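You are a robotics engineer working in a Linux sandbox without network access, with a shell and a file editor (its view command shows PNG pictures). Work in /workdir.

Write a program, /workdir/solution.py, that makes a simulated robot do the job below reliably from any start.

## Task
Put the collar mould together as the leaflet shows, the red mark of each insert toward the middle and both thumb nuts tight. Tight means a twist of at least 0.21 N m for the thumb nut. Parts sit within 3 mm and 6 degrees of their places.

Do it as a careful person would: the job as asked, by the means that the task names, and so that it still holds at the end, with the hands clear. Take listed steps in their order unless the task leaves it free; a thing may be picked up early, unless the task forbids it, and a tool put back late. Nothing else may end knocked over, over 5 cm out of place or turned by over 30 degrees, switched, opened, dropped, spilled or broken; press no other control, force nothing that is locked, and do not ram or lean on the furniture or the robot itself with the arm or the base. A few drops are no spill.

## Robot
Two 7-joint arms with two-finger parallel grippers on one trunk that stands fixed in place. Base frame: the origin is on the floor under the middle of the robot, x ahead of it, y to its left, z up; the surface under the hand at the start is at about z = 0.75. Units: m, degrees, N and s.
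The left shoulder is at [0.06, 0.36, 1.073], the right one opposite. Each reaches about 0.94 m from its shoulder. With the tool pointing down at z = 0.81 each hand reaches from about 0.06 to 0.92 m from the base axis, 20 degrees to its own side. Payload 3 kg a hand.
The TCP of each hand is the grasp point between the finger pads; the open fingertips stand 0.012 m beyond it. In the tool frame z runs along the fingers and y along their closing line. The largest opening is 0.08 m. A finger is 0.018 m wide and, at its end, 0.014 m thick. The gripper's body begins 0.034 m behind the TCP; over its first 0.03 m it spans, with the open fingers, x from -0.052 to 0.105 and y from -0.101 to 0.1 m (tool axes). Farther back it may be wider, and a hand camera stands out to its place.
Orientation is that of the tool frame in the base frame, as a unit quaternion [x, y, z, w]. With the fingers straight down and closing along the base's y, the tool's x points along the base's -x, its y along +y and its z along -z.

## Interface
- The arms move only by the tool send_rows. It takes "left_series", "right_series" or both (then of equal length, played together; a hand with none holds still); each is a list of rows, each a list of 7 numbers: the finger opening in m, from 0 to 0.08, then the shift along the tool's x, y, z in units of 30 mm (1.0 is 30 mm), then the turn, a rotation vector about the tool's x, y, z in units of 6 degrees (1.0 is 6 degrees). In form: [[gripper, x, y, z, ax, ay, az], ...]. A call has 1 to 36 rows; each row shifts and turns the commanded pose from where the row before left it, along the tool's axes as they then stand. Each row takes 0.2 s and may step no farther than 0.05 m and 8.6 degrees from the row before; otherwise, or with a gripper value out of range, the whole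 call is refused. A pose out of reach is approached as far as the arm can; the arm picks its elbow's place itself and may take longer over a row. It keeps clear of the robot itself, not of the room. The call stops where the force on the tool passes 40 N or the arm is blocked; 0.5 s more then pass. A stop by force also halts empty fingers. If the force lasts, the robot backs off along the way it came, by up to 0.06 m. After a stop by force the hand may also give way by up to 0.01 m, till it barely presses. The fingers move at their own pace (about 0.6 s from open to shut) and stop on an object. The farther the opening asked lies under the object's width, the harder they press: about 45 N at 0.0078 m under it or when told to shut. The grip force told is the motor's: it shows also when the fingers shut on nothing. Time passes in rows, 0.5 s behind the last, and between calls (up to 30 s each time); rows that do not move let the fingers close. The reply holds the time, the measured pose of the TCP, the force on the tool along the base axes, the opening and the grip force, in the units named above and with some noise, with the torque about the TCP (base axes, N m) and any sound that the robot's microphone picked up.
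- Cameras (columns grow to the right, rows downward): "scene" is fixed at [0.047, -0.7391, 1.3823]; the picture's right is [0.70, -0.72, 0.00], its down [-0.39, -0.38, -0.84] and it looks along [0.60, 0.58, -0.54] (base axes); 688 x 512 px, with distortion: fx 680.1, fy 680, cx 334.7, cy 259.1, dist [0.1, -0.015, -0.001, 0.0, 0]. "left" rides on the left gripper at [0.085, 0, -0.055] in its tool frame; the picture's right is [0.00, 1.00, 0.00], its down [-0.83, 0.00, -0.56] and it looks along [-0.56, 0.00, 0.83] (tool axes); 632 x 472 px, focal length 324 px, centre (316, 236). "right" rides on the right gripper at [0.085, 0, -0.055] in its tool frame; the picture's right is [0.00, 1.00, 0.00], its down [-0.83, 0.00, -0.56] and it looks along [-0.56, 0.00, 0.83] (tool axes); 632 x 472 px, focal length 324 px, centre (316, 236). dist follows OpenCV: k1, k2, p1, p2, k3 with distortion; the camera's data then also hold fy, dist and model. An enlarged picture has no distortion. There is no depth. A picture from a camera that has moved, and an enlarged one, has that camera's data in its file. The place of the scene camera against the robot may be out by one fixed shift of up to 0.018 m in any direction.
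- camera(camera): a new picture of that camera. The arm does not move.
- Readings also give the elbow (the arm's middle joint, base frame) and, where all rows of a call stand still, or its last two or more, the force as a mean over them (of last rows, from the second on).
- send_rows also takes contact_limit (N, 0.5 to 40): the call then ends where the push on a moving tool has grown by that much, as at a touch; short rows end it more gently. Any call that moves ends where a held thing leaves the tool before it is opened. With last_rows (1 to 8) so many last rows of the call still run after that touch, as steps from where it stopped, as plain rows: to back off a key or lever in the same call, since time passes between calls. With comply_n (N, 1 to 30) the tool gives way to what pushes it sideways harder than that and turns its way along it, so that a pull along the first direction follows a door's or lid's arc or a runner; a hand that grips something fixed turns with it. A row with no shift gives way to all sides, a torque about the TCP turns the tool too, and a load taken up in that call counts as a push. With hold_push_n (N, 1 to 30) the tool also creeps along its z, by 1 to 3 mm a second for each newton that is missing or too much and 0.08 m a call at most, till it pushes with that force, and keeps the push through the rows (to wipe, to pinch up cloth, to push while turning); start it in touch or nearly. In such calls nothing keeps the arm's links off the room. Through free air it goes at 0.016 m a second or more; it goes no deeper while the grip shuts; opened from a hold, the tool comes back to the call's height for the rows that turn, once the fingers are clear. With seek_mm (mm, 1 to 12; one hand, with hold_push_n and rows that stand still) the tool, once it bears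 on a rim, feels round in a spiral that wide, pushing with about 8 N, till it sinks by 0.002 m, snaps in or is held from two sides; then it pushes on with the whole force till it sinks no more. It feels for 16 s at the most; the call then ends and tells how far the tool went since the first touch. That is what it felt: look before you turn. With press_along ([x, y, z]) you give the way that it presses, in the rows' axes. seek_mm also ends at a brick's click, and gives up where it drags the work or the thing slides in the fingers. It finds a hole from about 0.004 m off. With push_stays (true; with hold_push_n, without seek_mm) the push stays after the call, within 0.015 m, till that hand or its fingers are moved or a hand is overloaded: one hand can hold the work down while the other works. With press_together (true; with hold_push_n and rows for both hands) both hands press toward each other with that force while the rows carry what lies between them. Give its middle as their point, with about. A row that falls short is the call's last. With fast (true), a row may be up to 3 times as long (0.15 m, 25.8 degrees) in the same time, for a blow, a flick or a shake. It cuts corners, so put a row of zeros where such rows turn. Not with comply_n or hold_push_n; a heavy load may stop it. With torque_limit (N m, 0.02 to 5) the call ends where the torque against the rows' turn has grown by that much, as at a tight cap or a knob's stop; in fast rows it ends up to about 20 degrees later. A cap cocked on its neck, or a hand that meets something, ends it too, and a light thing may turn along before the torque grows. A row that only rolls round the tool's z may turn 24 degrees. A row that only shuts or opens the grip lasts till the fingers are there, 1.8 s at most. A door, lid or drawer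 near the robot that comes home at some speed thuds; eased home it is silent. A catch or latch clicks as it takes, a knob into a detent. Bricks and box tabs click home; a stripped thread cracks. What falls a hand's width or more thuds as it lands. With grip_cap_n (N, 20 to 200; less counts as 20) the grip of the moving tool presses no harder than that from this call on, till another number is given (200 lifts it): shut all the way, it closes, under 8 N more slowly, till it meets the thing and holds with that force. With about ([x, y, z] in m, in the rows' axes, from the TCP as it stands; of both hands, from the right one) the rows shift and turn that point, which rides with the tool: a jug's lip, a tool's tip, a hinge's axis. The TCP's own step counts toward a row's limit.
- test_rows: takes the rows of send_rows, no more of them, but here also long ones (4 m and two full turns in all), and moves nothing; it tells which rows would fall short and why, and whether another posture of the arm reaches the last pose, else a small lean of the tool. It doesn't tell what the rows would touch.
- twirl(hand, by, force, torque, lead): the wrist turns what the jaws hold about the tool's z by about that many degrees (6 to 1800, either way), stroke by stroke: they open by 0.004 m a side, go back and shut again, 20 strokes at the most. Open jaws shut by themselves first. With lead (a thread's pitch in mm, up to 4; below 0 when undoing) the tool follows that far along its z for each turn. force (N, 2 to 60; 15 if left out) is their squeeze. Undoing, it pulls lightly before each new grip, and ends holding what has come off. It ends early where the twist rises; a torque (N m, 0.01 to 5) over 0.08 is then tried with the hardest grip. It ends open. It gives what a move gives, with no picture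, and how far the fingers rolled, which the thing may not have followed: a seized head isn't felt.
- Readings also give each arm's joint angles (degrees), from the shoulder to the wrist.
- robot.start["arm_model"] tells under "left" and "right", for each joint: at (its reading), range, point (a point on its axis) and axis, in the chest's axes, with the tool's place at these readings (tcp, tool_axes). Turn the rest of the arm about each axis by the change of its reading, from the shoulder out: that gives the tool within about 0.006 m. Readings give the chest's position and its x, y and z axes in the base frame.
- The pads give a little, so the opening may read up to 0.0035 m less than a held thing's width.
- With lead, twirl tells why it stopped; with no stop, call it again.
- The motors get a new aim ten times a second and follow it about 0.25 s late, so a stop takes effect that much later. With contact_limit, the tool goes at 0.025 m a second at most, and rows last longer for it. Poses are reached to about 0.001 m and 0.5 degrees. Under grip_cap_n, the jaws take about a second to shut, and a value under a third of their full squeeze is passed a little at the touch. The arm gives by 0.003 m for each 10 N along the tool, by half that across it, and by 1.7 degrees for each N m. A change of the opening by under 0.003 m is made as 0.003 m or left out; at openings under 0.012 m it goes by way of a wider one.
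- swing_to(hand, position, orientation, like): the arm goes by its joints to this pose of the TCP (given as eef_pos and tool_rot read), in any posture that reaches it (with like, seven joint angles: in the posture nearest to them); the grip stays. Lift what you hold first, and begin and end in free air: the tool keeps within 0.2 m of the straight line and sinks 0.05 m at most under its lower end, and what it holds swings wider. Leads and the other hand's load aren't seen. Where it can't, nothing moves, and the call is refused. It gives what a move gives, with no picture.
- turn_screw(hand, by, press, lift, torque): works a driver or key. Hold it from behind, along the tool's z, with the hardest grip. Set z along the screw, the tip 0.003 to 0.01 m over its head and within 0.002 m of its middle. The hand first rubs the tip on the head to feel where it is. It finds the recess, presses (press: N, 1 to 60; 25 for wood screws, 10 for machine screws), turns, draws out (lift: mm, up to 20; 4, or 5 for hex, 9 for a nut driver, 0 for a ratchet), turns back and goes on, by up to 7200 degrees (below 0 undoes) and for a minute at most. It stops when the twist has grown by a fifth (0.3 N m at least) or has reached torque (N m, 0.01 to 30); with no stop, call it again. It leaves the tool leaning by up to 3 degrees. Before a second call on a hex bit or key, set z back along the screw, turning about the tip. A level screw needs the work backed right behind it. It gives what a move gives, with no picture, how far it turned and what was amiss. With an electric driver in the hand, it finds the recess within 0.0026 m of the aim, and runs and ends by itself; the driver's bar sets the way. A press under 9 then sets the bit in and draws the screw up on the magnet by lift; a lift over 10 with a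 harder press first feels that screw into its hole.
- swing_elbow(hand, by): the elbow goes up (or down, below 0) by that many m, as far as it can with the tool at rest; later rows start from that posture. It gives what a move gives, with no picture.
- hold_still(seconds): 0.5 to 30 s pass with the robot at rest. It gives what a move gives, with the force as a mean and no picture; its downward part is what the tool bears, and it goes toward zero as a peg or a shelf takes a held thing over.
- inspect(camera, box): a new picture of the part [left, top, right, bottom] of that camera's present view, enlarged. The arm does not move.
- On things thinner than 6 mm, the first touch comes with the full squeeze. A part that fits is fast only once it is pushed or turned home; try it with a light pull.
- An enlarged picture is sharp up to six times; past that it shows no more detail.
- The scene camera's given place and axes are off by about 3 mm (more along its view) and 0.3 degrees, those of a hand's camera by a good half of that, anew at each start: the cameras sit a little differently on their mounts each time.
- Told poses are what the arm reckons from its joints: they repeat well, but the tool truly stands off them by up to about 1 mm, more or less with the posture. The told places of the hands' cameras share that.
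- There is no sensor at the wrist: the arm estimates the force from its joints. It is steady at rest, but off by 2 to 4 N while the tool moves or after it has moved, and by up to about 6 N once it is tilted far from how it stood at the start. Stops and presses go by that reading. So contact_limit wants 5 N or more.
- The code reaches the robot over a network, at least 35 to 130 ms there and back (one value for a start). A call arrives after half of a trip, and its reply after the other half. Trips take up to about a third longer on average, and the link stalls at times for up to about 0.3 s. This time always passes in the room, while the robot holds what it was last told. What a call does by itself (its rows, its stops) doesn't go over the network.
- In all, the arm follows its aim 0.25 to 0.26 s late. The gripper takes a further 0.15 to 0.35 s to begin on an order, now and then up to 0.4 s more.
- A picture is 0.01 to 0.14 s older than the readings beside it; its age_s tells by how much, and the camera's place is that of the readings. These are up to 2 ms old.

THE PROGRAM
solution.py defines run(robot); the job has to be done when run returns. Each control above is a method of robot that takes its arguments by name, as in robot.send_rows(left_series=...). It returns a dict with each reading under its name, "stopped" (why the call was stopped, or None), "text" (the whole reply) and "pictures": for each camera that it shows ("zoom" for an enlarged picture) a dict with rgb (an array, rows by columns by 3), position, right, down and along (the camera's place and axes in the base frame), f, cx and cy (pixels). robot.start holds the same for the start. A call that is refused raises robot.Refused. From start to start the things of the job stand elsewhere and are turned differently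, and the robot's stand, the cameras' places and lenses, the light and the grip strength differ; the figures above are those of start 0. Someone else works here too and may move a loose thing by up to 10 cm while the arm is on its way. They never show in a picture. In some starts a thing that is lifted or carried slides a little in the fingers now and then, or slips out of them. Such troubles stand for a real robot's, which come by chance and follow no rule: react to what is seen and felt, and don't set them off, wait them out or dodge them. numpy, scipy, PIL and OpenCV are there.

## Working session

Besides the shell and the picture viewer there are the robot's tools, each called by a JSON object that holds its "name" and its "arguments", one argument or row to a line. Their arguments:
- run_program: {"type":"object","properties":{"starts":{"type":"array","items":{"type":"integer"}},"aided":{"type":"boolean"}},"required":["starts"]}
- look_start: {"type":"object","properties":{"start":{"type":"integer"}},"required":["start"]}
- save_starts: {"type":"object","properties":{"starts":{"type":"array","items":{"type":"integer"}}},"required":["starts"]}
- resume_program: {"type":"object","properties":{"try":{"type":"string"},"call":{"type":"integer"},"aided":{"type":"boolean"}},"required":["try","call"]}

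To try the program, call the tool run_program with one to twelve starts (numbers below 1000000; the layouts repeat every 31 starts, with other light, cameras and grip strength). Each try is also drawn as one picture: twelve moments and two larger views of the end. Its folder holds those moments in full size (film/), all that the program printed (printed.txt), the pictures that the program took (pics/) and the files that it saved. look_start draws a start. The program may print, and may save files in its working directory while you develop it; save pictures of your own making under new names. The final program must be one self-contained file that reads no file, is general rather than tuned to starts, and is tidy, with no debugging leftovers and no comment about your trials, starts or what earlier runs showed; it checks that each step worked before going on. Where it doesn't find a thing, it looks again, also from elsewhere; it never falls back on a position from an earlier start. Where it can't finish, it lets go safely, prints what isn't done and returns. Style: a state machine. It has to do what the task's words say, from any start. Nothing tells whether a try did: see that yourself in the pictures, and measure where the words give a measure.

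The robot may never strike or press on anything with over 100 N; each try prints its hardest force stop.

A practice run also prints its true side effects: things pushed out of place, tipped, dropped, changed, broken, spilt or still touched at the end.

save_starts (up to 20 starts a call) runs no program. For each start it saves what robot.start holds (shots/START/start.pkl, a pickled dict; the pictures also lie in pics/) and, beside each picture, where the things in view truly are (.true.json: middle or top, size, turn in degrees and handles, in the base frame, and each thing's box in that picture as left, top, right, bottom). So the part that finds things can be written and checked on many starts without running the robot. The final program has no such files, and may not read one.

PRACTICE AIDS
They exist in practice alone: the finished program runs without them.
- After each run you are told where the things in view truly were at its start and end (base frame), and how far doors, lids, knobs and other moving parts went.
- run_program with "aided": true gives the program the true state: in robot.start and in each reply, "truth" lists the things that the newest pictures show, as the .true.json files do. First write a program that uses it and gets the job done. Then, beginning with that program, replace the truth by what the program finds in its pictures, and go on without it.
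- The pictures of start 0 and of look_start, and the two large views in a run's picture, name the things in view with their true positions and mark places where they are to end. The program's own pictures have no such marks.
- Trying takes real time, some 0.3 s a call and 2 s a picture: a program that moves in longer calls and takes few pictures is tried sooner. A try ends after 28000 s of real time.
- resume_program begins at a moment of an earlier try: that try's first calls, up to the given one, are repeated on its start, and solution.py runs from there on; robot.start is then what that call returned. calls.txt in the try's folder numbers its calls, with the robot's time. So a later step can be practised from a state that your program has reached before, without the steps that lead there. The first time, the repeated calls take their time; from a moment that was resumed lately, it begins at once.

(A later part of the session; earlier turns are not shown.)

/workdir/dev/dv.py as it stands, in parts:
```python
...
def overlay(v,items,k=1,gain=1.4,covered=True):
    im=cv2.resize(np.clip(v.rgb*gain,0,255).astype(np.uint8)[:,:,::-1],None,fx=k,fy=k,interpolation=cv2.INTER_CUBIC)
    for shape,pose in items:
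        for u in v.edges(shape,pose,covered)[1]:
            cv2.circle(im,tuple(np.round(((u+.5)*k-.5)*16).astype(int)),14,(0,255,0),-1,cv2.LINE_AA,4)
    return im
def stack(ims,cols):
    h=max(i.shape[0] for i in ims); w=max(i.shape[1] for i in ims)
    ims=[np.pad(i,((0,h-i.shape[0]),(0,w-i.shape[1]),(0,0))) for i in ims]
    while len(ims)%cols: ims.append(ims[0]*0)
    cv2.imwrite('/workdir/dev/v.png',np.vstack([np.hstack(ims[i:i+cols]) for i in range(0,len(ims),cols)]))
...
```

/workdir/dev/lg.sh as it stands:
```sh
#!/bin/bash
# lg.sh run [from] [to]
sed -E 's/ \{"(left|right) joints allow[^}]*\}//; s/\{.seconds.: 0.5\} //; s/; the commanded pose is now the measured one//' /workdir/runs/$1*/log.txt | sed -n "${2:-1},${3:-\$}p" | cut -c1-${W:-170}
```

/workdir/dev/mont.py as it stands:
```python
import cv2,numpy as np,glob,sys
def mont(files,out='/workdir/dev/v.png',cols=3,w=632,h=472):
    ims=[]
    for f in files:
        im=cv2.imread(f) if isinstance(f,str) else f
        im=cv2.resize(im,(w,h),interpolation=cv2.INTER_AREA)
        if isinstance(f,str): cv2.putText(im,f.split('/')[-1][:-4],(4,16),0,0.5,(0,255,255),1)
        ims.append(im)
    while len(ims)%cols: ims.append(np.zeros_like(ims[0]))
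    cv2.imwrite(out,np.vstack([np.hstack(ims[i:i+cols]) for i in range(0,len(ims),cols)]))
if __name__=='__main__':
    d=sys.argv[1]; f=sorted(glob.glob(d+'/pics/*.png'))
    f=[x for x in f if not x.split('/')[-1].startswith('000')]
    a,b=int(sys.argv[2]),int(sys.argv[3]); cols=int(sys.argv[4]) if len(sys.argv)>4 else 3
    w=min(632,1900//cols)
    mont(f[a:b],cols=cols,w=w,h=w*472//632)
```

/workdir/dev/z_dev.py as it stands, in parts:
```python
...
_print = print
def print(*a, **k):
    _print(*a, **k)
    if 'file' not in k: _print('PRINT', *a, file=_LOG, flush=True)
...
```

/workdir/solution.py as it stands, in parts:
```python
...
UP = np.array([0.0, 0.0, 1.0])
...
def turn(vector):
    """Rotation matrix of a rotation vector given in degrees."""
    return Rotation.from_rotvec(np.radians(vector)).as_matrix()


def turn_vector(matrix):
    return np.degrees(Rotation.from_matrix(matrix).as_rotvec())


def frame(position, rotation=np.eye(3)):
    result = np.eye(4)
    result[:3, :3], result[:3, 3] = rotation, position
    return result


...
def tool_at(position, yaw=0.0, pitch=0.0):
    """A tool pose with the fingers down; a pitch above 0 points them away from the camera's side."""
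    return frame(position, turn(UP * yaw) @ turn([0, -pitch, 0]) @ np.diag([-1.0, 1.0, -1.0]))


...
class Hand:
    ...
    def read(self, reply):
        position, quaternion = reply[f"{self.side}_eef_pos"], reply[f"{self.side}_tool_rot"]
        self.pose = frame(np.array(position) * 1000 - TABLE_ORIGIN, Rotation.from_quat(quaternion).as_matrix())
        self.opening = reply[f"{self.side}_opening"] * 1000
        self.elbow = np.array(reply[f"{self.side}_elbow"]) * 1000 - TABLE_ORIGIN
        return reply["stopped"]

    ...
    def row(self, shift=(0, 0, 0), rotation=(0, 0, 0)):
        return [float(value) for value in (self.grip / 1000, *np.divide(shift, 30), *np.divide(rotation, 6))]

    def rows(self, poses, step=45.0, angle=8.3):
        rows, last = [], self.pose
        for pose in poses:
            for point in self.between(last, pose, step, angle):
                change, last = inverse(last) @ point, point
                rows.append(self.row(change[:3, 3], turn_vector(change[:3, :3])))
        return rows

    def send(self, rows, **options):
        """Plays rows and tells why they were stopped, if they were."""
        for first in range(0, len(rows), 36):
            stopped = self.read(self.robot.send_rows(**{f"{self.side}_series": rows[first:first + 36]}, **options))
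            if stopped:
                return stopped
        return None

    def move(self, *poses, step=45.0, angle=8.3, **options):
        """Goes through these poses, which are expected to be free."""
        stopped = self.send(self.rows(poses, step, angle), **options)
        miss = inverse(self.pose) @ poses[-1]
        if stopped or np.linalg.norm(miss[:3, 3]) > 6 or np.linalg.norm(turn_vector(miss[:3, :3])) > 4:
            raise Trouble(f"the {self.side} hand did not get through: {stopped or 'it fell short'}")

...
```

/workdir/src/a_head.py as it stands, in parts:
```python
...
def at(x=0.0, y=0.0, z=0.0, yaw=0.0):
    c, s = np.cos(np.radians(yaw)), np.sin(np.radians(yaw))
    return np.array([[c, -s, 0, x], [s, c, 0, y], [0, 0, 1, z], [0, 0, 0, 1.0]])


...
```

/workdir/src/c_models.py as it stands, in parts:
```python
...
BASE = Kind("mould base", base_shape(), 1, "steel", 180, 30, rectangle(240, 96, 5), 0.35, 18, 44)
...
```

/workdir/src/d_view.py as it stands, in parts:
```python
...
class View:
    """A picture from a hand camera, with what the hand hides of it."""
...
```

View /workdir/runs/016_start0/film.png

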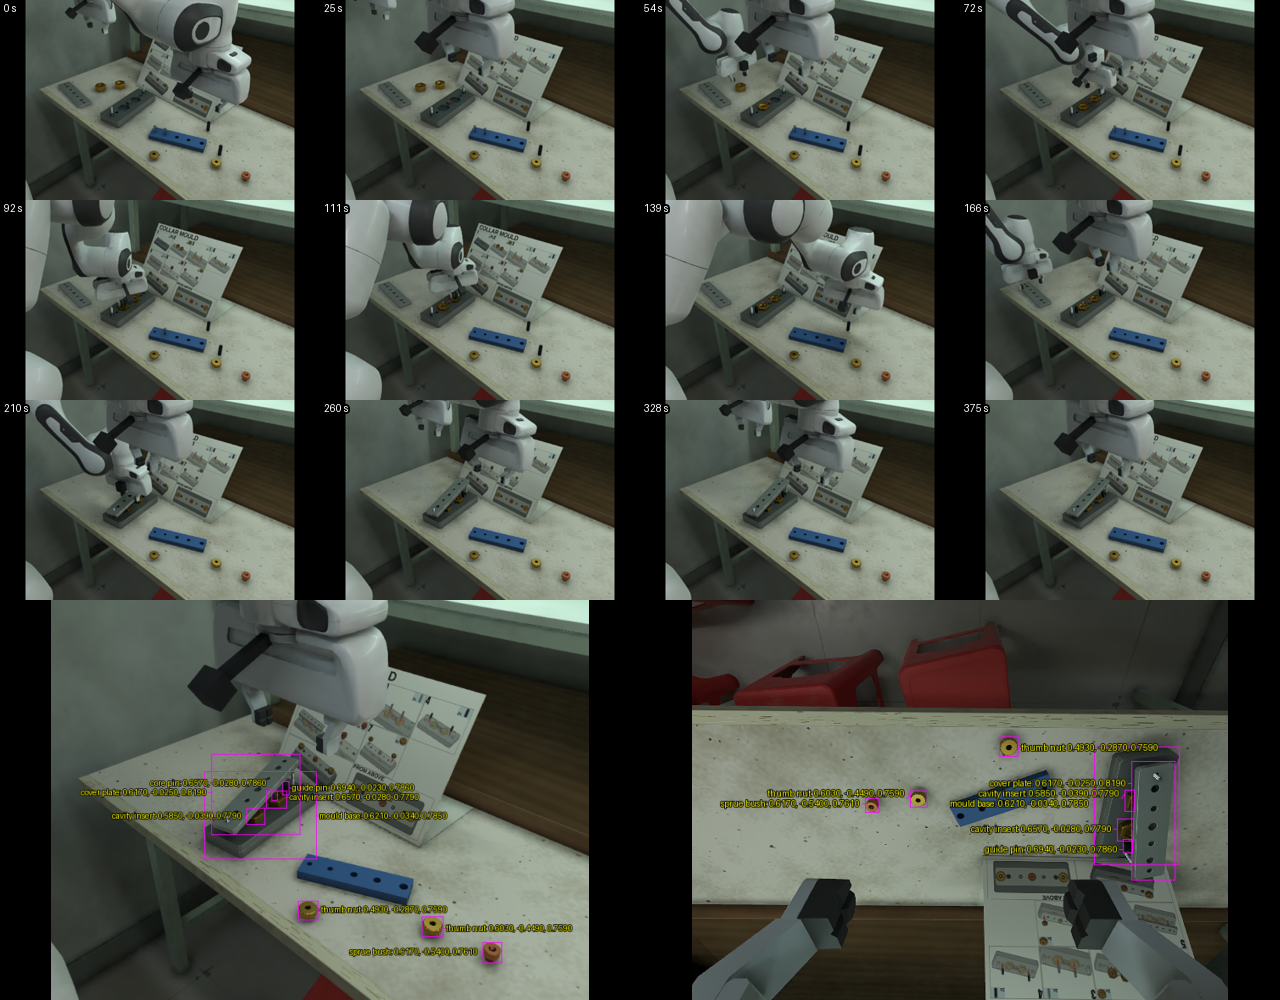

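```bash
cd /workdir && dev/lg.sh 016 | grep -v -e hold_0 -e "test {" | sed -n '76,260p' | grep -v -e "send_[0-9]*  (" | cut -c1-160 | head -120
```

```text
  #67 83.2 r send_4 {'contact_limit': 9} (573.4 -210.0 44.2 y68.4 t0.2) o21.1 F[ 1 -1  1] T-0.13 el[ 271 -314  568] 
CARRY t=84 call 68
AIM t=87 call 70
    fit v[22, 23] n96 (583.0 -26.8 53.6 y114.1 t0.2) moved [ 0.3  0.2 -0.2] share 0.68
    fit v[22, 23] n96 (583.1 -26.5 53.2 y114.1 t0.4) moved [ 0.4  0.5 -0.6] share 0.70
    fit v[22, 23] n96 (583.2 -26.4 53.1 y114.1 t0.7) moved [ 0.1  0.1 -0.1] share 0.68
    fit v[22, 23] n96 (583.2 -26.4 53.0 y114.1 t0.7) moved [ 0.  0. -0.] share 0.68
    fit v[22] n1254 (618.5 -21.1 0.1 y8.8 t0.0) moved [-0.1 -0.5  0.1] share 0.90
    fit v[22, 23] n366 (583.1 -26.1 16.1 y8.8 t0.0) moved [ 0.5  0.5 -0. ] share 0.93
  hold [-0.3 -0.2 40.1] axis [0.2 0.3] target (583.1 -26.1 16.1 y113.8 t0.0) tool (583.1 -26.3 56.2 y68.8 t0.3)
LOWER t=88 call 73
  #76 92.4 r send_8 {'contact_limit': 8} (583.1 -26.2 56.3 y68.8 t0.2) o7.8 F[1 0 2] T-0.25 el[ 283 -247  533] stopped in row 8 (right hand): the force on the t
RELEASE t=92 call 76
CHECK t=95 call 78
    fit v[24] n1254 (618.7 -21.0 0.3 y8.8 t0.0) moved [ 0.2 -0.6  0.3] share 0.87
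    fit v[24, 25] n96 (582.8 -26.4 16.8 y8.8 t0.2) moved [0.  0.1 0.5] share 0.76
PRINT core pin in place
CHOOSE t=96 call 81
  leg core pin right cost 0.0 grasp (591.1 -246.5 44.0 y68.3 t0.0) goal (654.5 -15.5 16.0 y113.8 t0.0) seat
APPROACH t=96 call 83
    fit v[26, 27] n96 (590.1 -246.2 4.0 y113.3 t0.0) moved [-0.3 -0.4 -0. ] share 0.82
GRASP t=99 call 87
  #89 101.8 r send_4 {'contact_limit': 9} (590.5 -246.3 44.1 y68.4 t0.5) o20.7 F[-1  0  2] T-0.13 el[ 277 -329  565] 
CARRY t=103 call 90
AIM t=106 call 92
    fit v[28, 29] n96 (654.8 -15.0 54.6 y113.7 t0.7) moved [-0.2  0.2 -0.2] share 0.68
    fit v[28, 29] n96 (655.0 -14.5 54.0 y113.7 t0.2) moved [-0.4 -0.2  0.1] share 0.70
    fit v[28, 29] n96 (654.9 -14.6 54.1 y113.7 t0.4) moved [-0.2 -0.1  0.1] share 0.68
    fit v[28, 29] n96 (654.8 -14.6 54.1 y113.7 t0.6) moved [-0.1 -0.   0.1] share 0.70
    fit v[28] n1350 (618.3 -20.2 -0.5 y8.5 t0.0) moved [-0.4  0.1 -0.5] share 0.85
    fit v[28, 29] n366 (654.3 -14.8 15.5 y-171.5 t0.0) moved [0.1 0.1 0. ] share 0.93
  hold [-0.1  0.3 40.2] axis [ 0.4 -0.4] target (654.3 -14.8 15.5 y113.5 t0.0) tool (654.4 -14.6 55.7 y68.5 t0.6)
LOWER t=107 call 95
  #98 111.3 r send_7 {'contact_limit': 8} (654.5 -14.6 56.0 y68.2 t0.6) o7.4 F[1 0 1] T-0.08 el[ 314 -240  490] stopped in row 7 (right hand): the force on the 
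RELEASE t=111 call 98
CHECK t=114 call 100
    fit v[30] n1350 (618.3 -20.9 -0.1 y8.8 t0.0) moved [-0.  -0.  -0.1] share 0.79
    fit v[30, 31] n96 (654.3 -15.3 16.4 y-171.2 t0.1) moved [0.2 0.  0.5] share 0.79
PRINT core pin in place
CHOOSE t=115 call 103
  leg guide pin right cost 0.1 grasp (652.8 -431.6 37.0 y15.0 t0.0) goal (545.0 -32.2 16.0 y-6.2 t0.0) seat
APPROACH t=115 call 105
    fit v[32, 33] n96 (652.6 -431.3 -0.2 y-0.0 t0.0) moved [-0.2  0.3 -0.2] share 0.97
GRASP t=119 call 109
  #111 121.9 r send_4 {'contact_limit': 9} (653.2 -431.4 36.9 y15.1 t0.3) o23.7 F[1 0 1] T-0.43 el[ 307 -378  536] 
CARRY t=123 call 112
AIM t=127 call 114
    fit v[34, 35] n96 (545.0 -31.3 81.2 y-5.9 t0.7) moved [-0.3  0.1 -0.1] share 0.76
    fit v[34] n1446 (618.5 -21.3 0.3 y8.8 t0.0) moved [0.2 0.3 0.3] share 0.81
  hold [ 0.3  0.2 36.9] axis [ 0.3 -0.2] target (545.1 -32.6 16.3 y-6.2 t0.0) tool (545.6 -32.6 53.2 y8.8 t0.4)
LOWER t=128 call 117
  #120 132.4 r send_6 {'contact_limit': 8} (546.2 -32.1 52.5 y8.7 t0.4) o10.7 F[0 0 3] T-0.23 el[ 258 -234  550] stopped in row 6 (right hand): the force on the
RELEASE t=132 call 120
CHECK t=135 call 122
    fit v[36] n1446 (618.6 -21.2 0.3 y8.9 t0.0) moved [-0.5  0.   0.3] share 0.76
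    fit v[36, 37] n96 (545.3 -32.5 15.8 y8.9 t0.3) moved [-0.   0.2 -0.5] share 0.84
PRINT guide pin in place
CHOOSE t=136 call 125
  leg guide pin right cost 0.1 grasp (730.7 -333.0 37.0 y15.0 t0.0) goal (691.9 -9.8 16.0 y-6.1 t0.0) seat
APPROACH t=136 call 127
    fit v[38, 39] n96 (730.4 -332.1 -0.3 y-0.0 t0.0) moved [ 0.4  0.2 -0.3] share 0.95
GRASP t=142 call 132
  #134 144.7 r send_4 {'contact_limit': 9} (729.7 -331.7 36.4 y15.2 t0.1) o24.1 F[ 0 -1  0] T-0.26 el[ 339 -347  493] 
CARRY t=146 call 135
AIM t=150 call 137
    fit v[40, 41] n96 (693.6 -9.4 81.0 y-6.2 t0.1) moved [ 0.4  0.  -0.2] share 0.74
    fit v[40] n1542 (618.2 -21.1 -0.1 y8.8 t0.0) moved [ 0.3  0.2 -0.1] share 0.83
  hold [-0.4 -0.  36.9] axis [-0.3  0.1] target (691.6 -9.7 15.9 y-6.2 t0.0) tool (691.1 -9.9 52.8 y8.8 t0.3)
LOWER t=151 call 140
  #143 154.7 r send_6 {'contact_limit': 8} (691.6 -9.7 52.4 y8.9 t0.3) o10.7 F[-1 -2  7] T-0.25 el[ 322 -221  460] 
RELEASE t=155 call 143
CHECK t=158 call 145
    fit v[42] n1542 (618.7 -21.4 -0.3 y8.9 t0.0) moved [ 0.4 -0.4 -0.3] share 0.86
    fit v[42, 43] n96 (692.0 -9.8 15.6 y8.9 t0.2) moved [ 0.   0.1 -0.1] share 0.82
PRINT guide pin in place
CHOOSE t=159 call 148
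  leg cover plate left cost 0.3 grasp (521.6 240.4 15.0 y-97.5 t0.0) goal (618.7 -21.4 42.0 y8.9 t0.0) seat
APPROACH t=162 call 151
    fit v[44, 45] n356 (522.2 238.6 -0.4 y82.5 t0.0) moved [-0.2 -0.3 -0.4] share 0.98
GRASP t=167 call 155
  #157 169.1 l send_3 {'contact_limit': 9} (522.2 238.8 14.6 y-97.2 t0.3) o74.7 F[-2  0  1] T0.10 el[253 267 569] 
CARRY t=171 call 158
AIM t=174 call 160
    fit v[46, 47] n356 (609.4 42.7 52.7 y8.7 t0.4) moved [ 0.2  0.1 -0.2] share 0.96
    fit v[46] n1638 (617.5 -21.6 -0.2 y8.7 t0.1) moved [-0.4 -0.1 -0.2] share 0.85
  hold [ 0.2 -0.1 14.8] axis [-0.2  0.2] target (617.5 -21.6 41.8 y8.7 t0.0) tool (617.4 -21.6 56.5 y-171.1 t0.3)
LOWER t=175 call 163
  #166 179.3 l send_10 {'contact_limit': 8} (618.0 -22.2 85.1 y-170.9 t0.3) o55.9 F[-1 -1 -3] T-0.22 el[279 212 514] stopped in row 4 (left hand): the force on 
  #167 196.5 l send_5 {'hold_push_n': 10, 'seek_mm': 3} (615.7 -21.9 84.7 y-170.7 t0.2) o55.9 F[-1  0  4] T0.02 el[281 216 516] 
CARRY t=196 call 167
AIM t=199 call 170
    fit v[48, 49] n356 (607.5 42.8 53.2 y9.1 t0.4) moved [0.3 0.  0.6] share 0.98
    fit v[48] n1638 (621.9 -25.1 -0.1 y10.0 t0.0) moved [ 0.2 -0.  -0.1] share 0.34
  hold [ 0.5 -0.1 14.2] axis [0.  0.3] target (621.9 -25.1 41.9 y10.0 t0.0) tool (621.4 -25.2 56.1 y-170.1 t0.3)
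LOWER t=200 call 173
  #176 204.3 l send_10 {'contact_limit': 8} (621.9 -25.1 84.6 y-170.4 t0.3) o55.9 F[ 0  0 -3] T-0.03 el[284 216 511] stopped in row 4 (left hand): the force on 
  #177 210.4 l send_5 {'hold_push_n': 10, 'seek_mm': 3} (618.3 -28.0 72.6 y-168.9 t4.0) o55.9 F[-2  0 -3] T0.10 el[282 212 512] stopped in row 5 (left hand): it
  #178 227.5 l send_5 {'hold_push_n': 10, 'seek_mm': 3} (618.4 -26.4 70.6 y-167.4 t3.5) o55.9 F[-1  4  6] T-1.49 el[287 219 510] 
  #179 231.9 l send_5 {'hold_push_n': 10, 'seek_mm': 3} (617.0 -23.4 70.1 y-164.6 t5.4) o56.2 F[ 2 -3 -1] T-0.51 el[285 220 515] stopped in row 5 (left hand): i
CARRY t=232 call 179
PRINT carry: the left hand did not get through: stopped in row 2 (left hand): the held thing left the tool
RECOVER t=234 call 180
SURVEY t=234 call 181
PRINT not found: mould base, leaflet, cover plate
  things ['moul(621.9 -25.1 0.0 y10.0 t0.0)', 'pin (608.6 -287.6 0.0 y113.3 t0.0)', 'leaf(771.2 -103.4 0.0 y-90.9 t0.0)', 'cove(522.2 238.6 0.0 y82.5 t0.0)', 't
  mounts [array([ 85.9,  -2.5, -54.7]), array([ 85.6,   0.2, -53.8])]
FINISH t=294 call 211
PRINT finish: the left hand did not get through: stopped in row 9 (left hand): the arm was blocked
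RECOVER t=306 call 212
SURVEY t=306 call 212
PRINT not found: mould base, cover plate
  things ['moul(621.9 -25.1 0.0 y10.0 t0.0)', 'pin (608.6 -287.6 0.0 y113.3 t0.0)', 'leaf(771.2 -103.4 0.0 y-90.9 t0.0)', 'cove(522.2 238.6 0.0 y82.5 t0.0)', 't
  mounts [array([ 85.9,  -2.5, -54.7]), array([ 85.6,   0.2, -53.8])]
FINISH t=361 call 242
```

```bash
cd /workdir && n=$(grep -n "leg cover plate" runs/016_start0/log.txt | head -1 | cut -d: -f1); dev/lg.sh 016 $n | grep -v -e hold_0 | head -48; dev/lg.sh 016 | grep -B3 -A3 "arm was blocked" | head -12
```

```text
  leg cover plate left cost 0.3 grasp (521.6 240.4 15.0 y-97.5 t0.0) goal (618.7 -21.4 42.0 y8.9 t0.0) seat
APPROACH t=162 call 151
  #152 165.6 l send_12  (520.8 243.3 58.8 y-97.7 t0.4) o74.7 F[0 0 0] T-0.18 el[223 285 596] 
    fit v[44, 45] n356 (522.2 238.6 -0.4 y82.5 t0.0) moved [-0.2 -0.3 -0.4] share 0.98
GRASP t=167 call 155
  #156 168.0 l send_3  (521.8 238.8 29.3 y-97.7 t0.2) o74.7 F[0 1 0] T-0.05 el[243 270 578] 
  #157 169.1 l send_3 {'contact_limit': 9} (522.2 238.8 14.6 y-97.2 t0.3) o74.7 F[-2  0  1] T0.10 el[253 267 569] 
  #158 170.8 l send_1  (522.0 238.8 14.9 y-97.3 t0.3) o55.9 F[-1 -1  0] T-0.02 el[253 268 570] 
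CARRY t=171 call 158
  #159 171.9 l send_3  (521.5 238.7 67.3 y-97.2 t0.1) o55.9 F[ 0 -1 -5] T-0.15 el[216 284 600] 
  #160 174.4 l send_9  (609.5 42.1 68.2 y-171.2 t0.2) o55.9 F[-1  0 -4] T-0.04 el[277 235 533] 
AIM t=174 call 160
    fit v[46, 47] n356 (609.4 42.7 52.7 y8.7 t0.4) moved [ 0.2  0.1 -0.2] share 0.96
    fit v[46] n1638 (617.5 -21.6 -0.2 y8.7 t0.1) moved [-0.4 -0.1 -0.2] share 0.85
  hold [ 0.2 -0.1 14.8] axis [-0.2  0.2] target (617.5 -21.6 41.8 y8.7 t0.0) tool (617.4 -21.6 56.5 y-171.1 t0.3)
LOWER t=175 call 163
  #164 177.2 l send_4  (616.8 -21.6 94.8 y-171.4 t0.5) o55.9 F[ 0  0 -5] T-0.12 el[276 214 520] 
  #165 177.9 l send_1  (617.3 -22.1 89.5 y-170.9 t0.4) o55.9 F[ 0  0 -5] T0.09 el[278 213 517] 
  #166 179.3 l send_10 {'contact_limit': 8} (618.0 -22.2 85.1 y-170.9 t0.3) o55.9 F[-1 -1 -3] T-0.22 el[279 212 514] stopped in row 4 (left hand): the force on the tool c
  #167 196.5 l send_5 {'hold_push_n': 10, 'seek_mm': 3} (615.7 -21.9 84.7 y-170.7 t0.2) o55.9 F[-1  0  4] T0.02 el[281 216 516] 
CARRY t=196 call 167
  #168 197.4 l send_1  (615.5 -21.5 93.8 y-170.6 t0.0) o55.9 F[-1  0 -6] T-0.12 el[278 218 520] 
  #169 198.3 l send_2  (608.1 42.2 97.1 y-171.1 t0.5) o55.9 F[-1 -2 -4] T-0.10 el[270 248 547] 
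  #170 199.3 l send_2  (607.1 42.7 67.5 y-171.1 t0.5) o55.9 F[-1 -2 -4] T-0.06 el[281 243 533] 
AIM t=199 call 170
    fit v[48, 49] n356 (607.5 42.8 53.2 y9.1 t0.4) moved [0.3 0.  0.6] share 0.98
    fit v[48] n1638 (621.9 -25.1 -0.1 y10.0 t0.0) moved [ 0.2 -0.  -0.1] share 0.34
  hold [ 0.5 -0.1 14.2] axis [0.  0.3] target (621.9 -25.1 41.9 y10.0 t0.0) tool (621.4 -25.2 56.1 y-170.1 t0.3)
LOWER t=200 call 173
  #174 202.2 l send_4  (621.1 -25.2 94.0 y-170.2 t0.3) o55.9 F[ 1 -1 -3] T-0.05 el[281 217 516] 
  #175 202.9 l send_1  (621.2 -25.0 89.3 y-170.2 t0.3) o55.9 F[ 0  0 -2] T0.01 el[282 216 514] 
  #176 204.3 l send_10 {'contact_limit': 8} (621.9 -25.1 84.6 y-170.4 t0.3) o55.9 F[ 0  0 -3] T-0.03 el[284 216 511] stopped in row 4 (left hand): the force on the tool c
  #177 210.4 l send_5 {'hold_push_n': 10, 'seek_mm': 3} (618.3 -28.0 72.6 y-168.9 t4.0) o55.9 F[-2  0 -3] T0.10 el[282 212 512] stopped in row 5 (left hand): it sank and 
  #178 227.5 l send_5 {'hold_push_n': 10, 'seek_mm': 3} (618.4 -26.4 70.6 y-167.4 t3.5) o55.9 F[-1  4  6] T-1.49 el[287 219 510] 
  #179 231.9 l send_5 {'hold_push_n': 10, 'seek_mm': 3} (617.0 -23.4 70.1 y-164.6 t5.4) o56.2 F[ 2 -3 -1] T-0.51 el[285 220 515] stopped in row 5 (left hand): it sank and
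CARRY t=232 call 179
  #180 233.5 l send_2  (617.9 -22.6 105.0 y-164.0 t5.4) o0.0 F[-1  0  0] T-0.06 el[274 229 532] stopped in row 2 (left hand): the held thing left the tool
PRINT carry: the left hand did not get through: stopped in row 2 (left hand): the held thing left the tool
RECOVER t=234 call 180
  #181 234.5 l send_1  (617.7 -22.9 105.0 y-164.0 t5.4) o14.1 F[-1  0  0] T-0.06 el[274 229 532] 
SURVEY t=234 call 181
  #182 239.3 l send_21  (582.3 160.4 325.5 y-0.1 t7.9) o79.5 F[-2 -1 -1] T-0.13 el[165 311 628] 
  #185 243.2 r send_7  (580.0 -161.5 323.5 y-0.2 t8.4) o79.9 F[ 0 -1  0] T-0.48 el[ 169 -321  628] 
  #188 248.0 l send_5  (499.2 330.0 324.6 y-0.1 t8.0) o79.5 F[-1 -1  1] T-0.01 el[ 68 403 647] 
  #191 251.5 r send_5  (502.3 -339.0 324.1 y0.2 t8.3) o79.9 F[ 0 -1  1] T-0.12 el[  68 -368  649] 
  #194 260.3 l send_7  (600.9 40.6 325.5 y-0.0 t8.1) o79.5 F[ 0  1 -1] T-0.20 el[204 252 596] 
  #197 263.3 r send_3  (598.3 -430.1 326.2 y-0.2 t7.7) o79.9 F[1 0 0] T-0.37 el[ 161 -369  634] 
  #200 273.1 l send_8  (578.0 379.6 324.3 y0.1 t8.0) o79.5 F[-1  0  0] T0.04 el[140 365 640] 
  things ['moul(621.9 -25.1 0.0 y10.0 t0.0)', 'pin (608.6 -287.6 0.0 y113.3 t0.0)', 'leaf(771.2 -103.4 0.0 y-90.9 t0.0)', 'cove(522.2 238.6 0.0 y82.5 t0.0)', 'thum(494.1 
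  mounts [array([ 85.9,  -2.5, -54.7]), array([ 85.6,   0.2, -53.8])]
FINISH t=294 call 211
  #212 306.4 l send_9  (453.7 334.9 380.8 y-11.9 t1.5) o79.5 F[ 0 -2 -1] T-0.05 el[-10 424 635] stopped in row 9 (left hand): the arm was blocked
PRINT finish: the left hand did not get through: stopped in row 9 (left hand): the arm was blocked
RECOVER t=306 call 212
SURVEY t=306 call 212
  #213 308.2 l send_5  (582.0 159.9 324.2 y-0.1 t8.3) o79.5 F[-1 -1 -2] T-0.19 el[167 314 628] 
```

```bash
cd /workdir && sed -n 160,172p runs/016_start0/calls.txt | cut -c1-400; cat > dev/t20.py <<'E'
from dv import *
S=pickle.load(open('/workdir/runs/016_start0/sh.pkl','rb'))
V=[View(*s[1:5]) for s in (S[46],S[48])]
b=BASE.shape
stack([overlay(V[0],[(b,at(617.5,-21.6,0,8.7))],1,1.3),overlay(V[1],[(b,at(621.9,-25.1,0,10.0))],1,1.3)],2)
E
cd dev && python t20.py
```

```text
160 174.4 s send_rows
161 175.4 s hold_still
162 175.5 s camera
163 175.5 s inspect
164 177.2 s send_rows
165 177.9 s send_rows
166 179.3 s send_rows
167 196.5 s send_rows
168 197.4 s send_rows
169 198.3 s send_rows
170 199.3 s send_rows
171 200.3 s hold_still
172 200.5 s camera
```

View /workdir/dev/v.png

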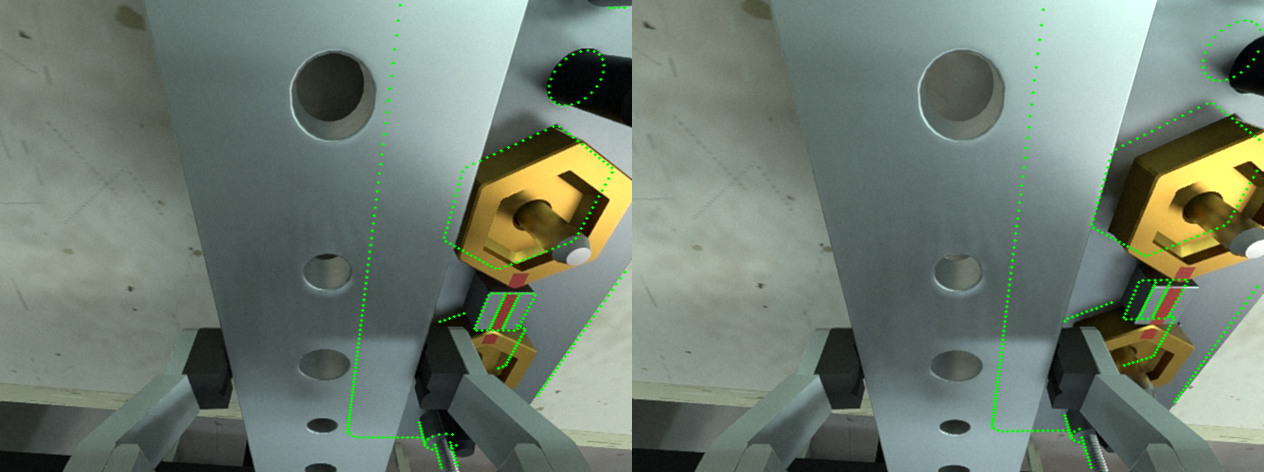

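```bash
cd /workdir && cat > dev/exp.sh <<'E'
#!/bin/bash
cd /workdir; cat src/[a-z]_*.py dev/z_dev.py "$1" > solution.py; python -m py_compile solution.py
E
chmod +x dev/exp.sh; cat > dev/x1.py <<'E'

def _run(robot):
    h=Hand(robot,'left'); h.grip=0
    T0=tool_at([618.4,-21.2,0],-170.9)
    h.move(at(z=95)@frame(h.pose[:3,3]*[1,1,0],h.pose[:3,:3])); h.move(at(z=95)@T0); h.move(at(z=90)@T0)
    def rel(): 
        d=h.pose[:3,3]-T0[:3,3]; l=turn(-UP*9)@d; r=turn(-UP*9)@turn_vector(h.pose[:3,:3]@T0[:3,:3].T)
        return '%.1f %.1f z%.1f | %.2f %.2f %.2f'%(*l,*r)
    _print('still'); 
    for i in range(3): h.send([h.row()]); _print(rel())
    _print('updown')
    for i in range(4):
        h.send([h.row((0,0,-10))]); a=rel(); h.send([h.row((0,0,10))]); _print(a,'  ',rel())
    _print('small x')
    for i in range(6): h.send([h.row((0.3,0,0))]); _print(rel())
    for i in range(6): h.send([h.row((-0.3,0,0))]); _print(rel())
    _print('small yaw')
    for i in range(4): h.send([h.row(rotation=(0,0,.15))]); _print(rel())
    for i in range(4): h.send([h.row(rotation=(0,0,-.15))]); _print(rel())
    _print('probe')
    for dx,dy,dw in [(0,0,0),(.6,0,0),(1.2,0,0),(1.8,0,0),(-.6,0,0),(-1.2,0,0),(-1.8,0,0),(0,.6,0),(0,1.2,0),(0,1.8,0),(0,-.6,0),(0,-1.2,0),(0,-1.8,0),(0,0,.4),(0,0,.8),(0,0,-.4),(0,0,-.8)]:
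        T=at(*(turn(UP*9)@[dx,dy,0]))@frame(T0[:3,3],turn(UP*dw)@T0[:3,:3])
        h.send(h.rows([at(z=92)@T])); h.send(h.rows([at(z=89)@T])); h.send(h.rows([at(z=87)@T])); a=rel()
        r=robot.send_rows(left_series=[h.row((0,0,1.5))]*5,contact_limit=6); s=h.read(r)
        _print((dx,dy,dw),a,'->',rel(),'STOP' if s else 'in',np.round(r['left_ft_force']),np.round(r['left_torque'],2).tolist())
        h.send([h.row((0,0,-8))])
E
dev/exp.sh dev/x1.py
```

```text
(no output)
```

{"name": "resume_program", "arguments": {
  "try": "016_start0",
  "call": 160
}}

```text
start 0: the program ran to its end; ended at 279 s after 119 calls; force stops 0; side effects: mould cover is still touched; picture: runs/017_start0/film.png
truly, at the start (base frame, m): mould base middle [0.618, -0.022, 0.785], turned -171.0 degrees; cavity insert middle [0.708, 0.147, 0.763], turned -9.0 degrees; core pin middle [0.574, -0.211, 0.774], turned -67.0 degrees; guide pin middle [0.652, -0.431, 0.77], turned 163.0 degrees; cavity insert middle [0.631, 0.192, 0.763], turned 97.0 degrees; core pin middle [0.59, -0.246, 0.774], turned -67.0 degrees; guide pin middle [0.73, -0.332, 0.77], turned 75.0 degrees; cover plate middle [0.522, 0.239, 0.756], turned -98.0 degrees; sprue bush middle [0.617, -0.54, 0.761], turned -39.0 degrees; thumb nut middle [0.493, -0.287, 0.759], turned 87.0 degrees; thumb nut middle [0.603, -0.449, 0.759], turned -137.0 degrees; pin block middle [0.607, -0.288, 0.758], turned -67.0 degrees; leaflet middle [0.865, -0.107, 0.883], turned -91.0 degrees
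truly, at the end (base frame, m): mould base middle [0.618, -0.022, 0.785], turned -171.0 degrees; cavity insert middle [0.583, -0.027, 0.779], turned 9.0 degrees; core pin middle [0.583, -0.026, 0.786], turned -66.0 degrees; guide pin middle [0.545, -0.033, 0.786], turned 156.0 degrees; cavity insert middle [0.654, -0.016, 0.779], turned -171.0 degrees; core pin middle [0.654, -0.016, 0.786], turned -67.0 degrees; guide pin middle [0.691, -0.01, 0.786], turned 69.0 degrees; cover plate middle [0.62, -0.021, 0.831], turned -172.0 degrees; sprue bush middle [0.617, -0.54, 0.761], turned -39.0 degrees; thumb nut middle [0.493, -0.287, 0.759], turned 87.0 degrees; thumb nut middle [0.603, -0.449, 0.759], turned -137.0 degrees; leaflet middle [0.865, -0.107, 0.883], turned -91.0 degrees; pin block middle [0.607, -0.288, 0.758], turned -66.0 degrees
.3 | 0.16 0.56 -0.04
1.2 -0.7 z90.3 | 0.16 0.56 -0.04
1.2 -0.7 z90.3 | 0.16 0.56 -0.04
-0.2 -0.6 z90.2 | 0.16 0.56 -0.04
-0.1 -0.5 z90.0 | 0.16 0.56 -0.04
small yaw
-0.1 -0.4 z90.0 | 0.16 0.56 -0.04
-0.1 -0.5 z89.9 | 0.04 0.57 -0.61
-0.1 -0.4 z89.8 | 0.04 0.57 -0.50
-0.1 -0.4 z89.8 | 0.04 0.57 -0.50
-0.1 -0.5 z89.8 | 0.04 0.57 -0.50
-0.1 -0.4 z89.8 | 0.04 0.57 -0.50
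-0.1 -0.4 z89.8 | 0.04 0.57 -0.50
-0.2 -0.5 z90.6 | 0.04 0.57 -0.04
probe
(0, 0, 0) 0.3 -0.2 z87.4 | -0.01 -0.11 -0.04 -> -0.3 0.2 z79.3 | -0.01 -0.11 -0.04 in [ 1.  0. -4.] [0.12, -0.16, 0.04]
(0.6, 0, 0) 0.5 -0.1 z86.9 | -0.01 -0.11 -0.04 -> 0.1 0.1 z79.2 | -0.01 -0.11 -0.04 in [-2. -1. -5.] [0.25, -0.13, -0.03]
(1.2, 0, 0) 0.9 -0.6 z87.6 | 0.00 0.00 -0.04 -> 0.2 -0.5 z84.6 | 0.00 0.00 -0.04 STOP [-1. -1. -4.] [0.25, -0.12, -0.01]
(1.8, 0, 0) 1.4 -0.6 z87.2 | 0.00 0.00 -0.04 -> 1.8 -1.0 z85.3 | 0.00 0.00 -0.04 STOP [-1. -1. -3.] [0.23, -0.28, 0.03]
(-0.6, 0, 0) -0.4 0.7 z86.3 | 0.00 0.00 -0.04 -> -0.2 0.4 z79.8 | 0.00 0.00 -0.04 in [-0. -2. -4.] [0.27, -0.11, 0.03]
(-1.2, 0, 0) -0.9 0.2 z86.8 | 0.00 0.00 -0.04 -> -0.6 0.2 z79.5 | 0.00 0.00 -0.04 in [-0. -2. -5.] [0.21, -0.12, 0.11]
(-1.8, 0, 0) -1.4 -0.5 z86.6 | 0.00 0.00 -0.04 -> -1.4 -0.6 z79.9 | 0.00 0.00 -0.04 in [-0. -2. -5.] [0.18, -0.22, 0.1]
(0, 0.6, 0) -0.1 0.8 z87.4 | 0.00 0.00 -0.04 -> -0.4 1.0 z79.3 | 0.00 0.00 -0.04 in [-1.  0. -4.] [0.21, -0.32, 0.24]
(0, 1.2, 0) 0.2 1.1 z86.7 | 0.00 0.00 -0.04 -> 0.1 0.8 z79.4 | 0.00 0.00 -0.04 in [-0. -2. -5.] [0.47, -0.09, -0.07]
(0, 1.8, 0) 0.3 2.2 z86.8 | 0.00 0.00 -0.04 -> -0.2 1.1 z84.8 | 0.11 -0.01 -0.04 STOP [-0.  0. -4.] [0.13, -0.28, -0.09]
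(0, -0.6, 0) 0.4 -0.3 z87.1 | 0.12 0.11 -0.04 -> 0.2 -0.1 z79.9 | 0.12 0.11 -0.04 in [-0. -2. -2.] [0.38, -0.23, 0.08]
(0, -1.2, 0) 0.3 -0.7 z86.6 | 0.12 0.11 -0.04 -> 0.2 -0.7 z79.0 | 0.12 0.11 -0.04 in [-1. -2. -4.] [0.32, -0.41, 0.03]
(0, -1.8, 0) -0.1 -2.2 z86.6 | 0.13 0.22 -0.04 -> 0.1 -2.0 z85.4 | 0.12 0.11 -0.04 STOP [-1. -1. -4.] [0.28, -0.45, -0.2]
(0, 0, 0.4) 0.3 -0.1 z87.2 | -0.04 -0.46 0.54 -> -0.3 0.0 z79.6 | -0.04 -0.46 0.54 in [-0. -2. -4.] [0.27, -0.24, -0.03]
(0, 0, 0.8) -0.5 0.4 z87.5 | 0.57 -0.04 1.00 -> -0.5 -0.0 z84.1 | 0.46 -0.04 0.54 STOP [-1.  0. -4.] [0.28, -0.33, -0.12]
(0, 0, -0.4) -0.7 -0.9 z86.2 | -0.34 0.03 -0.84 -> -0.7 -1.5 z79.6 | -0.27 -0.55 -0.95 in [-1. -1. -1.] [0.38, -0.65, -0.04]
(0, 0, -0.8) -0.3 0.1 z87.7 | -0.01 -0.11 -0.72 -> -0.3 0.1 z81.6 | -0.04 -0.46 -0.61 STOP [-2. -2. -5.] [0.18, -0.53, -0.02]
t=279
```

```bash
cd /workdir && head -24 runs/017_start0/printed.txt
```

```text
still
0.1 -0.4 z90.7 | 0.16 0.56 -0.04
0.1 -0.4 z90.7 | 0.16 0.56 -0.04
0.1 -0.4 z90.7 | 0.16 0.56 -0.04
updown
0.3 -0.2 z99.9 | 0.16 0.56 -0.04    0.2 -0.6 z90.1 | 0.16 0.56 -0.04
0.1 -0.3 z100.3 | 0.16 0.56 -0.04    0.2 -0.6 z90.3 | 0.16 0.56 -0.04
-0.5 -0.4 z99.9 | 0.05 0.69 -0.04    -0.3 -1.0 z90.4 | 0.16 0.56 -0.04
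-0.5 -0.6 z100.0 | 0.16 0.56 -0.04    -0.1 -0.7 z89.9 | 0.16 0.56 -0.04
small x
-0.2 -0.7 z89.9 | 0.16 0.56 -0.04
-0.1 -0.6 z89.9 | 0.16 0.56 -0.04
1.2 -0.7 z90.6 | 0.16 0.56 -0.04
1.2 -0.7 z90.3 | 0.16 0.56 -0.04
1.2 -0.7 z90.3 | 0.16 0.56 -0.04
1.2 -0.7 z90.3 | 0.16 0.56 -0.04
1.2 -0.7 z90.3 | 0.16 0.56 -0.04
1.2 -0.7 z90.3 | 0.16 0.56 -0.04
1.2 -0.7 z90.3 | 0.16 0.56 -0.04
1.2 -0.7 z90.3 | 0.16 0.56 -0.04
-0.2 -0.6 z90.2 | 0.16 0.56 -0.04
-0.1 -0.5 z90.0 | 0.16 0.56 -0.04
small yaw
-0.1 -0.4 z90.0 | 0.16 0.56 -0.04
```

```bash
cd /workdir && grep -n -E "#(19[4-9]|20[0-9]|21[0-3]|23[0-9]|24[0-9]) " runs/016_start0/log.txt | grep -v hold_0 | cut -c1-220; ls runs/016_start0/film; python - <<'E'
import pickle
r=pickle.load(open('shots/0/start.pkl','rb'))
for j in r['arm_model']['left']['joints'] if isinstance(r['arm_model']['left'],dict) and 'joints' in r['arm_model']['left'] else [r['arm_model']['left']]: print(j)
print([k for k in r])
E
```

```text
276:  #194 260.3 l send_7  (600.9 40.6 325.5 y-0.0 t8.1) o79.5 F[ 0  1 -1] T-0.20 el[204 252 596]  {"left joints allow a turn about the tool's z of": [240.0, -100.0]}
278:  #197 263.3 r send_3  (598.3 -430.1 326.2 y-0.2 t7.7) o79.9 F[1 0 0] T-0.37 el[ 161 -369  634]  {"right joints allow a turn about the tool's z of": [120.0, -200.0]}
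280:  #200 273.1 l send_8  (578.0 379.6 324.3 y0.1 t8.0) o79.5 F[-1  0  0] T0.04 el[140 365 640]  {"left joints allow a turn about the tool's z of": [200.0, -120.0]}
282:  #203 277.3 r send_9  (579.8 -42.6 324.3 y0.1 t8.1) o79.9 F[0 0 1] T-0.43 el[ 201 -286  608]  {"right joints allow a turn about the tool's z of": [90.0, -240.0]}
284:  #206 288.7 l send_8  (710.8 200.0 325.0 y-60.1 t8.3) o79.5 F[1 1 1] T-0.02 el[257 274 569]  {"left joints allow a turn about the tool's z of": [170.0, -180.0]}
286:  #209 292.8 r send_8  (709.9 -198.6 325.7 y59.8 t8.2) o79.9 F[ 0 -1  1] T-0.32 el[ 266 -312  572]  {"right joints allow a turn about the tool's z of": [170.0, -170.0]}
292:  #212 306.4 l send_9  (453.7 334.9 380.8 y-11.9 t1.5) o79.5 F[ 0 -2 -1] T-0.05 el[-10 424 635] stopped in row 9 (left hand): the arm was blocked; the commanded pose is now the measured one {"left joints allow a turn
296:  #213 308.2 l send_5  (582.0 159.9 324.2 y-0.1 t8.3) o79.5 F[-1 -1 -2] T-0.19 el[167 314 628]  {"left joints allow a turn about the tool's z of": [220.0, -100.0], 'stops so far': 1}
308:  #231 341.7 l send_8  (579.8 380.3 325.0 y0.1 t7.9) o79.5 F[ 2 -2  0] T-0.02 el[141 364 639]  {"left joints allow a turn about the tool's z of": [200.0, -120.0], 'stops so far': 1}
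310:  #234 345.2 r send_9  (580.4 -40.5 326.6 y0.0 t7.7) o79.9 F[ 0 -1  0] T-0.34 el[ 203 -286  607]  {"right joints allow a turn about the tool's z of": [90.0, -240.0], 'stops so far': 1}
312:  #237 356.8 l send_8  (708.9 199.9 324.9 y-60.5 t8.0) o79.5 F[ 0  0 -1] T-0.09 el[257 287 573]  {"left joints allow a turn about the tool's z of": [170.0, -170.0], 'stops so far': 1}
314:  #240 360.2 r send_8  (710.4 -201.1 324.0 y59.7 t8.3) o79.9 F[0 0 1] T-0.40 el[ 268 -315  571]  {"right joints allow a turn about the tool's z of": [170.0, -170.0], 'stops so far': 1}
320:  #243 372.9 l send_9  (391.4 370.1 401.4 y0.3 t0.1) o79.5 F[ 1 -2 -1] T-0.06 el[-87 417 609]  {"left joints allow a turn about the tool's z of": [270.0, -180.0], 'stops so far': 1}
321:  #244 375.5 r send_9  (389.4 -370.4 398.3 y0.5 t0.3) o79.9 F[0 0 1] T-0.34 el[ -92 -356  612]  {"right joints allow a turn about the tool's z of": [180.0, -270.0], 'stops so far': 1}
00_0s.png
01_25s.png
02_54s.png
03_72s.png
04_92s.png
05_111s.png
06_139s.png
07_166s.png
08_210s.png
09_260s.png
10_328s.png
11_375s.png
{'at': [19.67, 8.35, 4.71, 108.74, -0.83, 62.96, 24.66], 'range': [[-164.0, 164.0], [-99.0, 99.0], [-164.0, 164.0], [6.0, 174.0], [-164.0, 164.0], [-33.0, 179.0], [-209.0, 119.0]], 'point': [[0.06, 0.36, 0.0], [0.06, 0.36, 0.0], [0.1032, 0.3446, 0.3127], [0.1775, 0.3108, 0.3007], [0.5228, 0.1533, 0.1995], [0.5228, 0.1533, 0.1995], [0.6028, 0.1167, 0.0925]], 'axis': [[0.0, 0.0, -1.0], [0.3366, 0.9417, 0.0], [-0.1367, 0.0489, -0.9894], [0.412, 0.9111, -0.0119], [-0.8092, 0.3719, 0.4549], [0.418, 0.9085, 0.0009], [-0.0001, -0.001, 1.0]], 'slides': [False, False, False, False, False, False, False], 'tcp': [0.6028, 0.1168, -0.0075], 'tool_axes': [[-1.0, 0.0009, -0.0001], [0.0009, 1.0, 0.001], [0.0001, 0.001, -1.0]]}
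['stopped', 'text', 'time', 'left_eef_pos', 'left_tool_rot', 'left_ft_force', 'left_torque', 'left_opening', 'left_grasp_force', 'left_joint angles', 'left_elbow', 'right_eef_pos', 'right_tool_rot', 'right_ft_force', 'right_torque', 'right_opening', 'right_grasp_force', 'right_joint angles', 'right_elbow', 'chest position', 'chest axes', 'pictures', 'arm_model']
```

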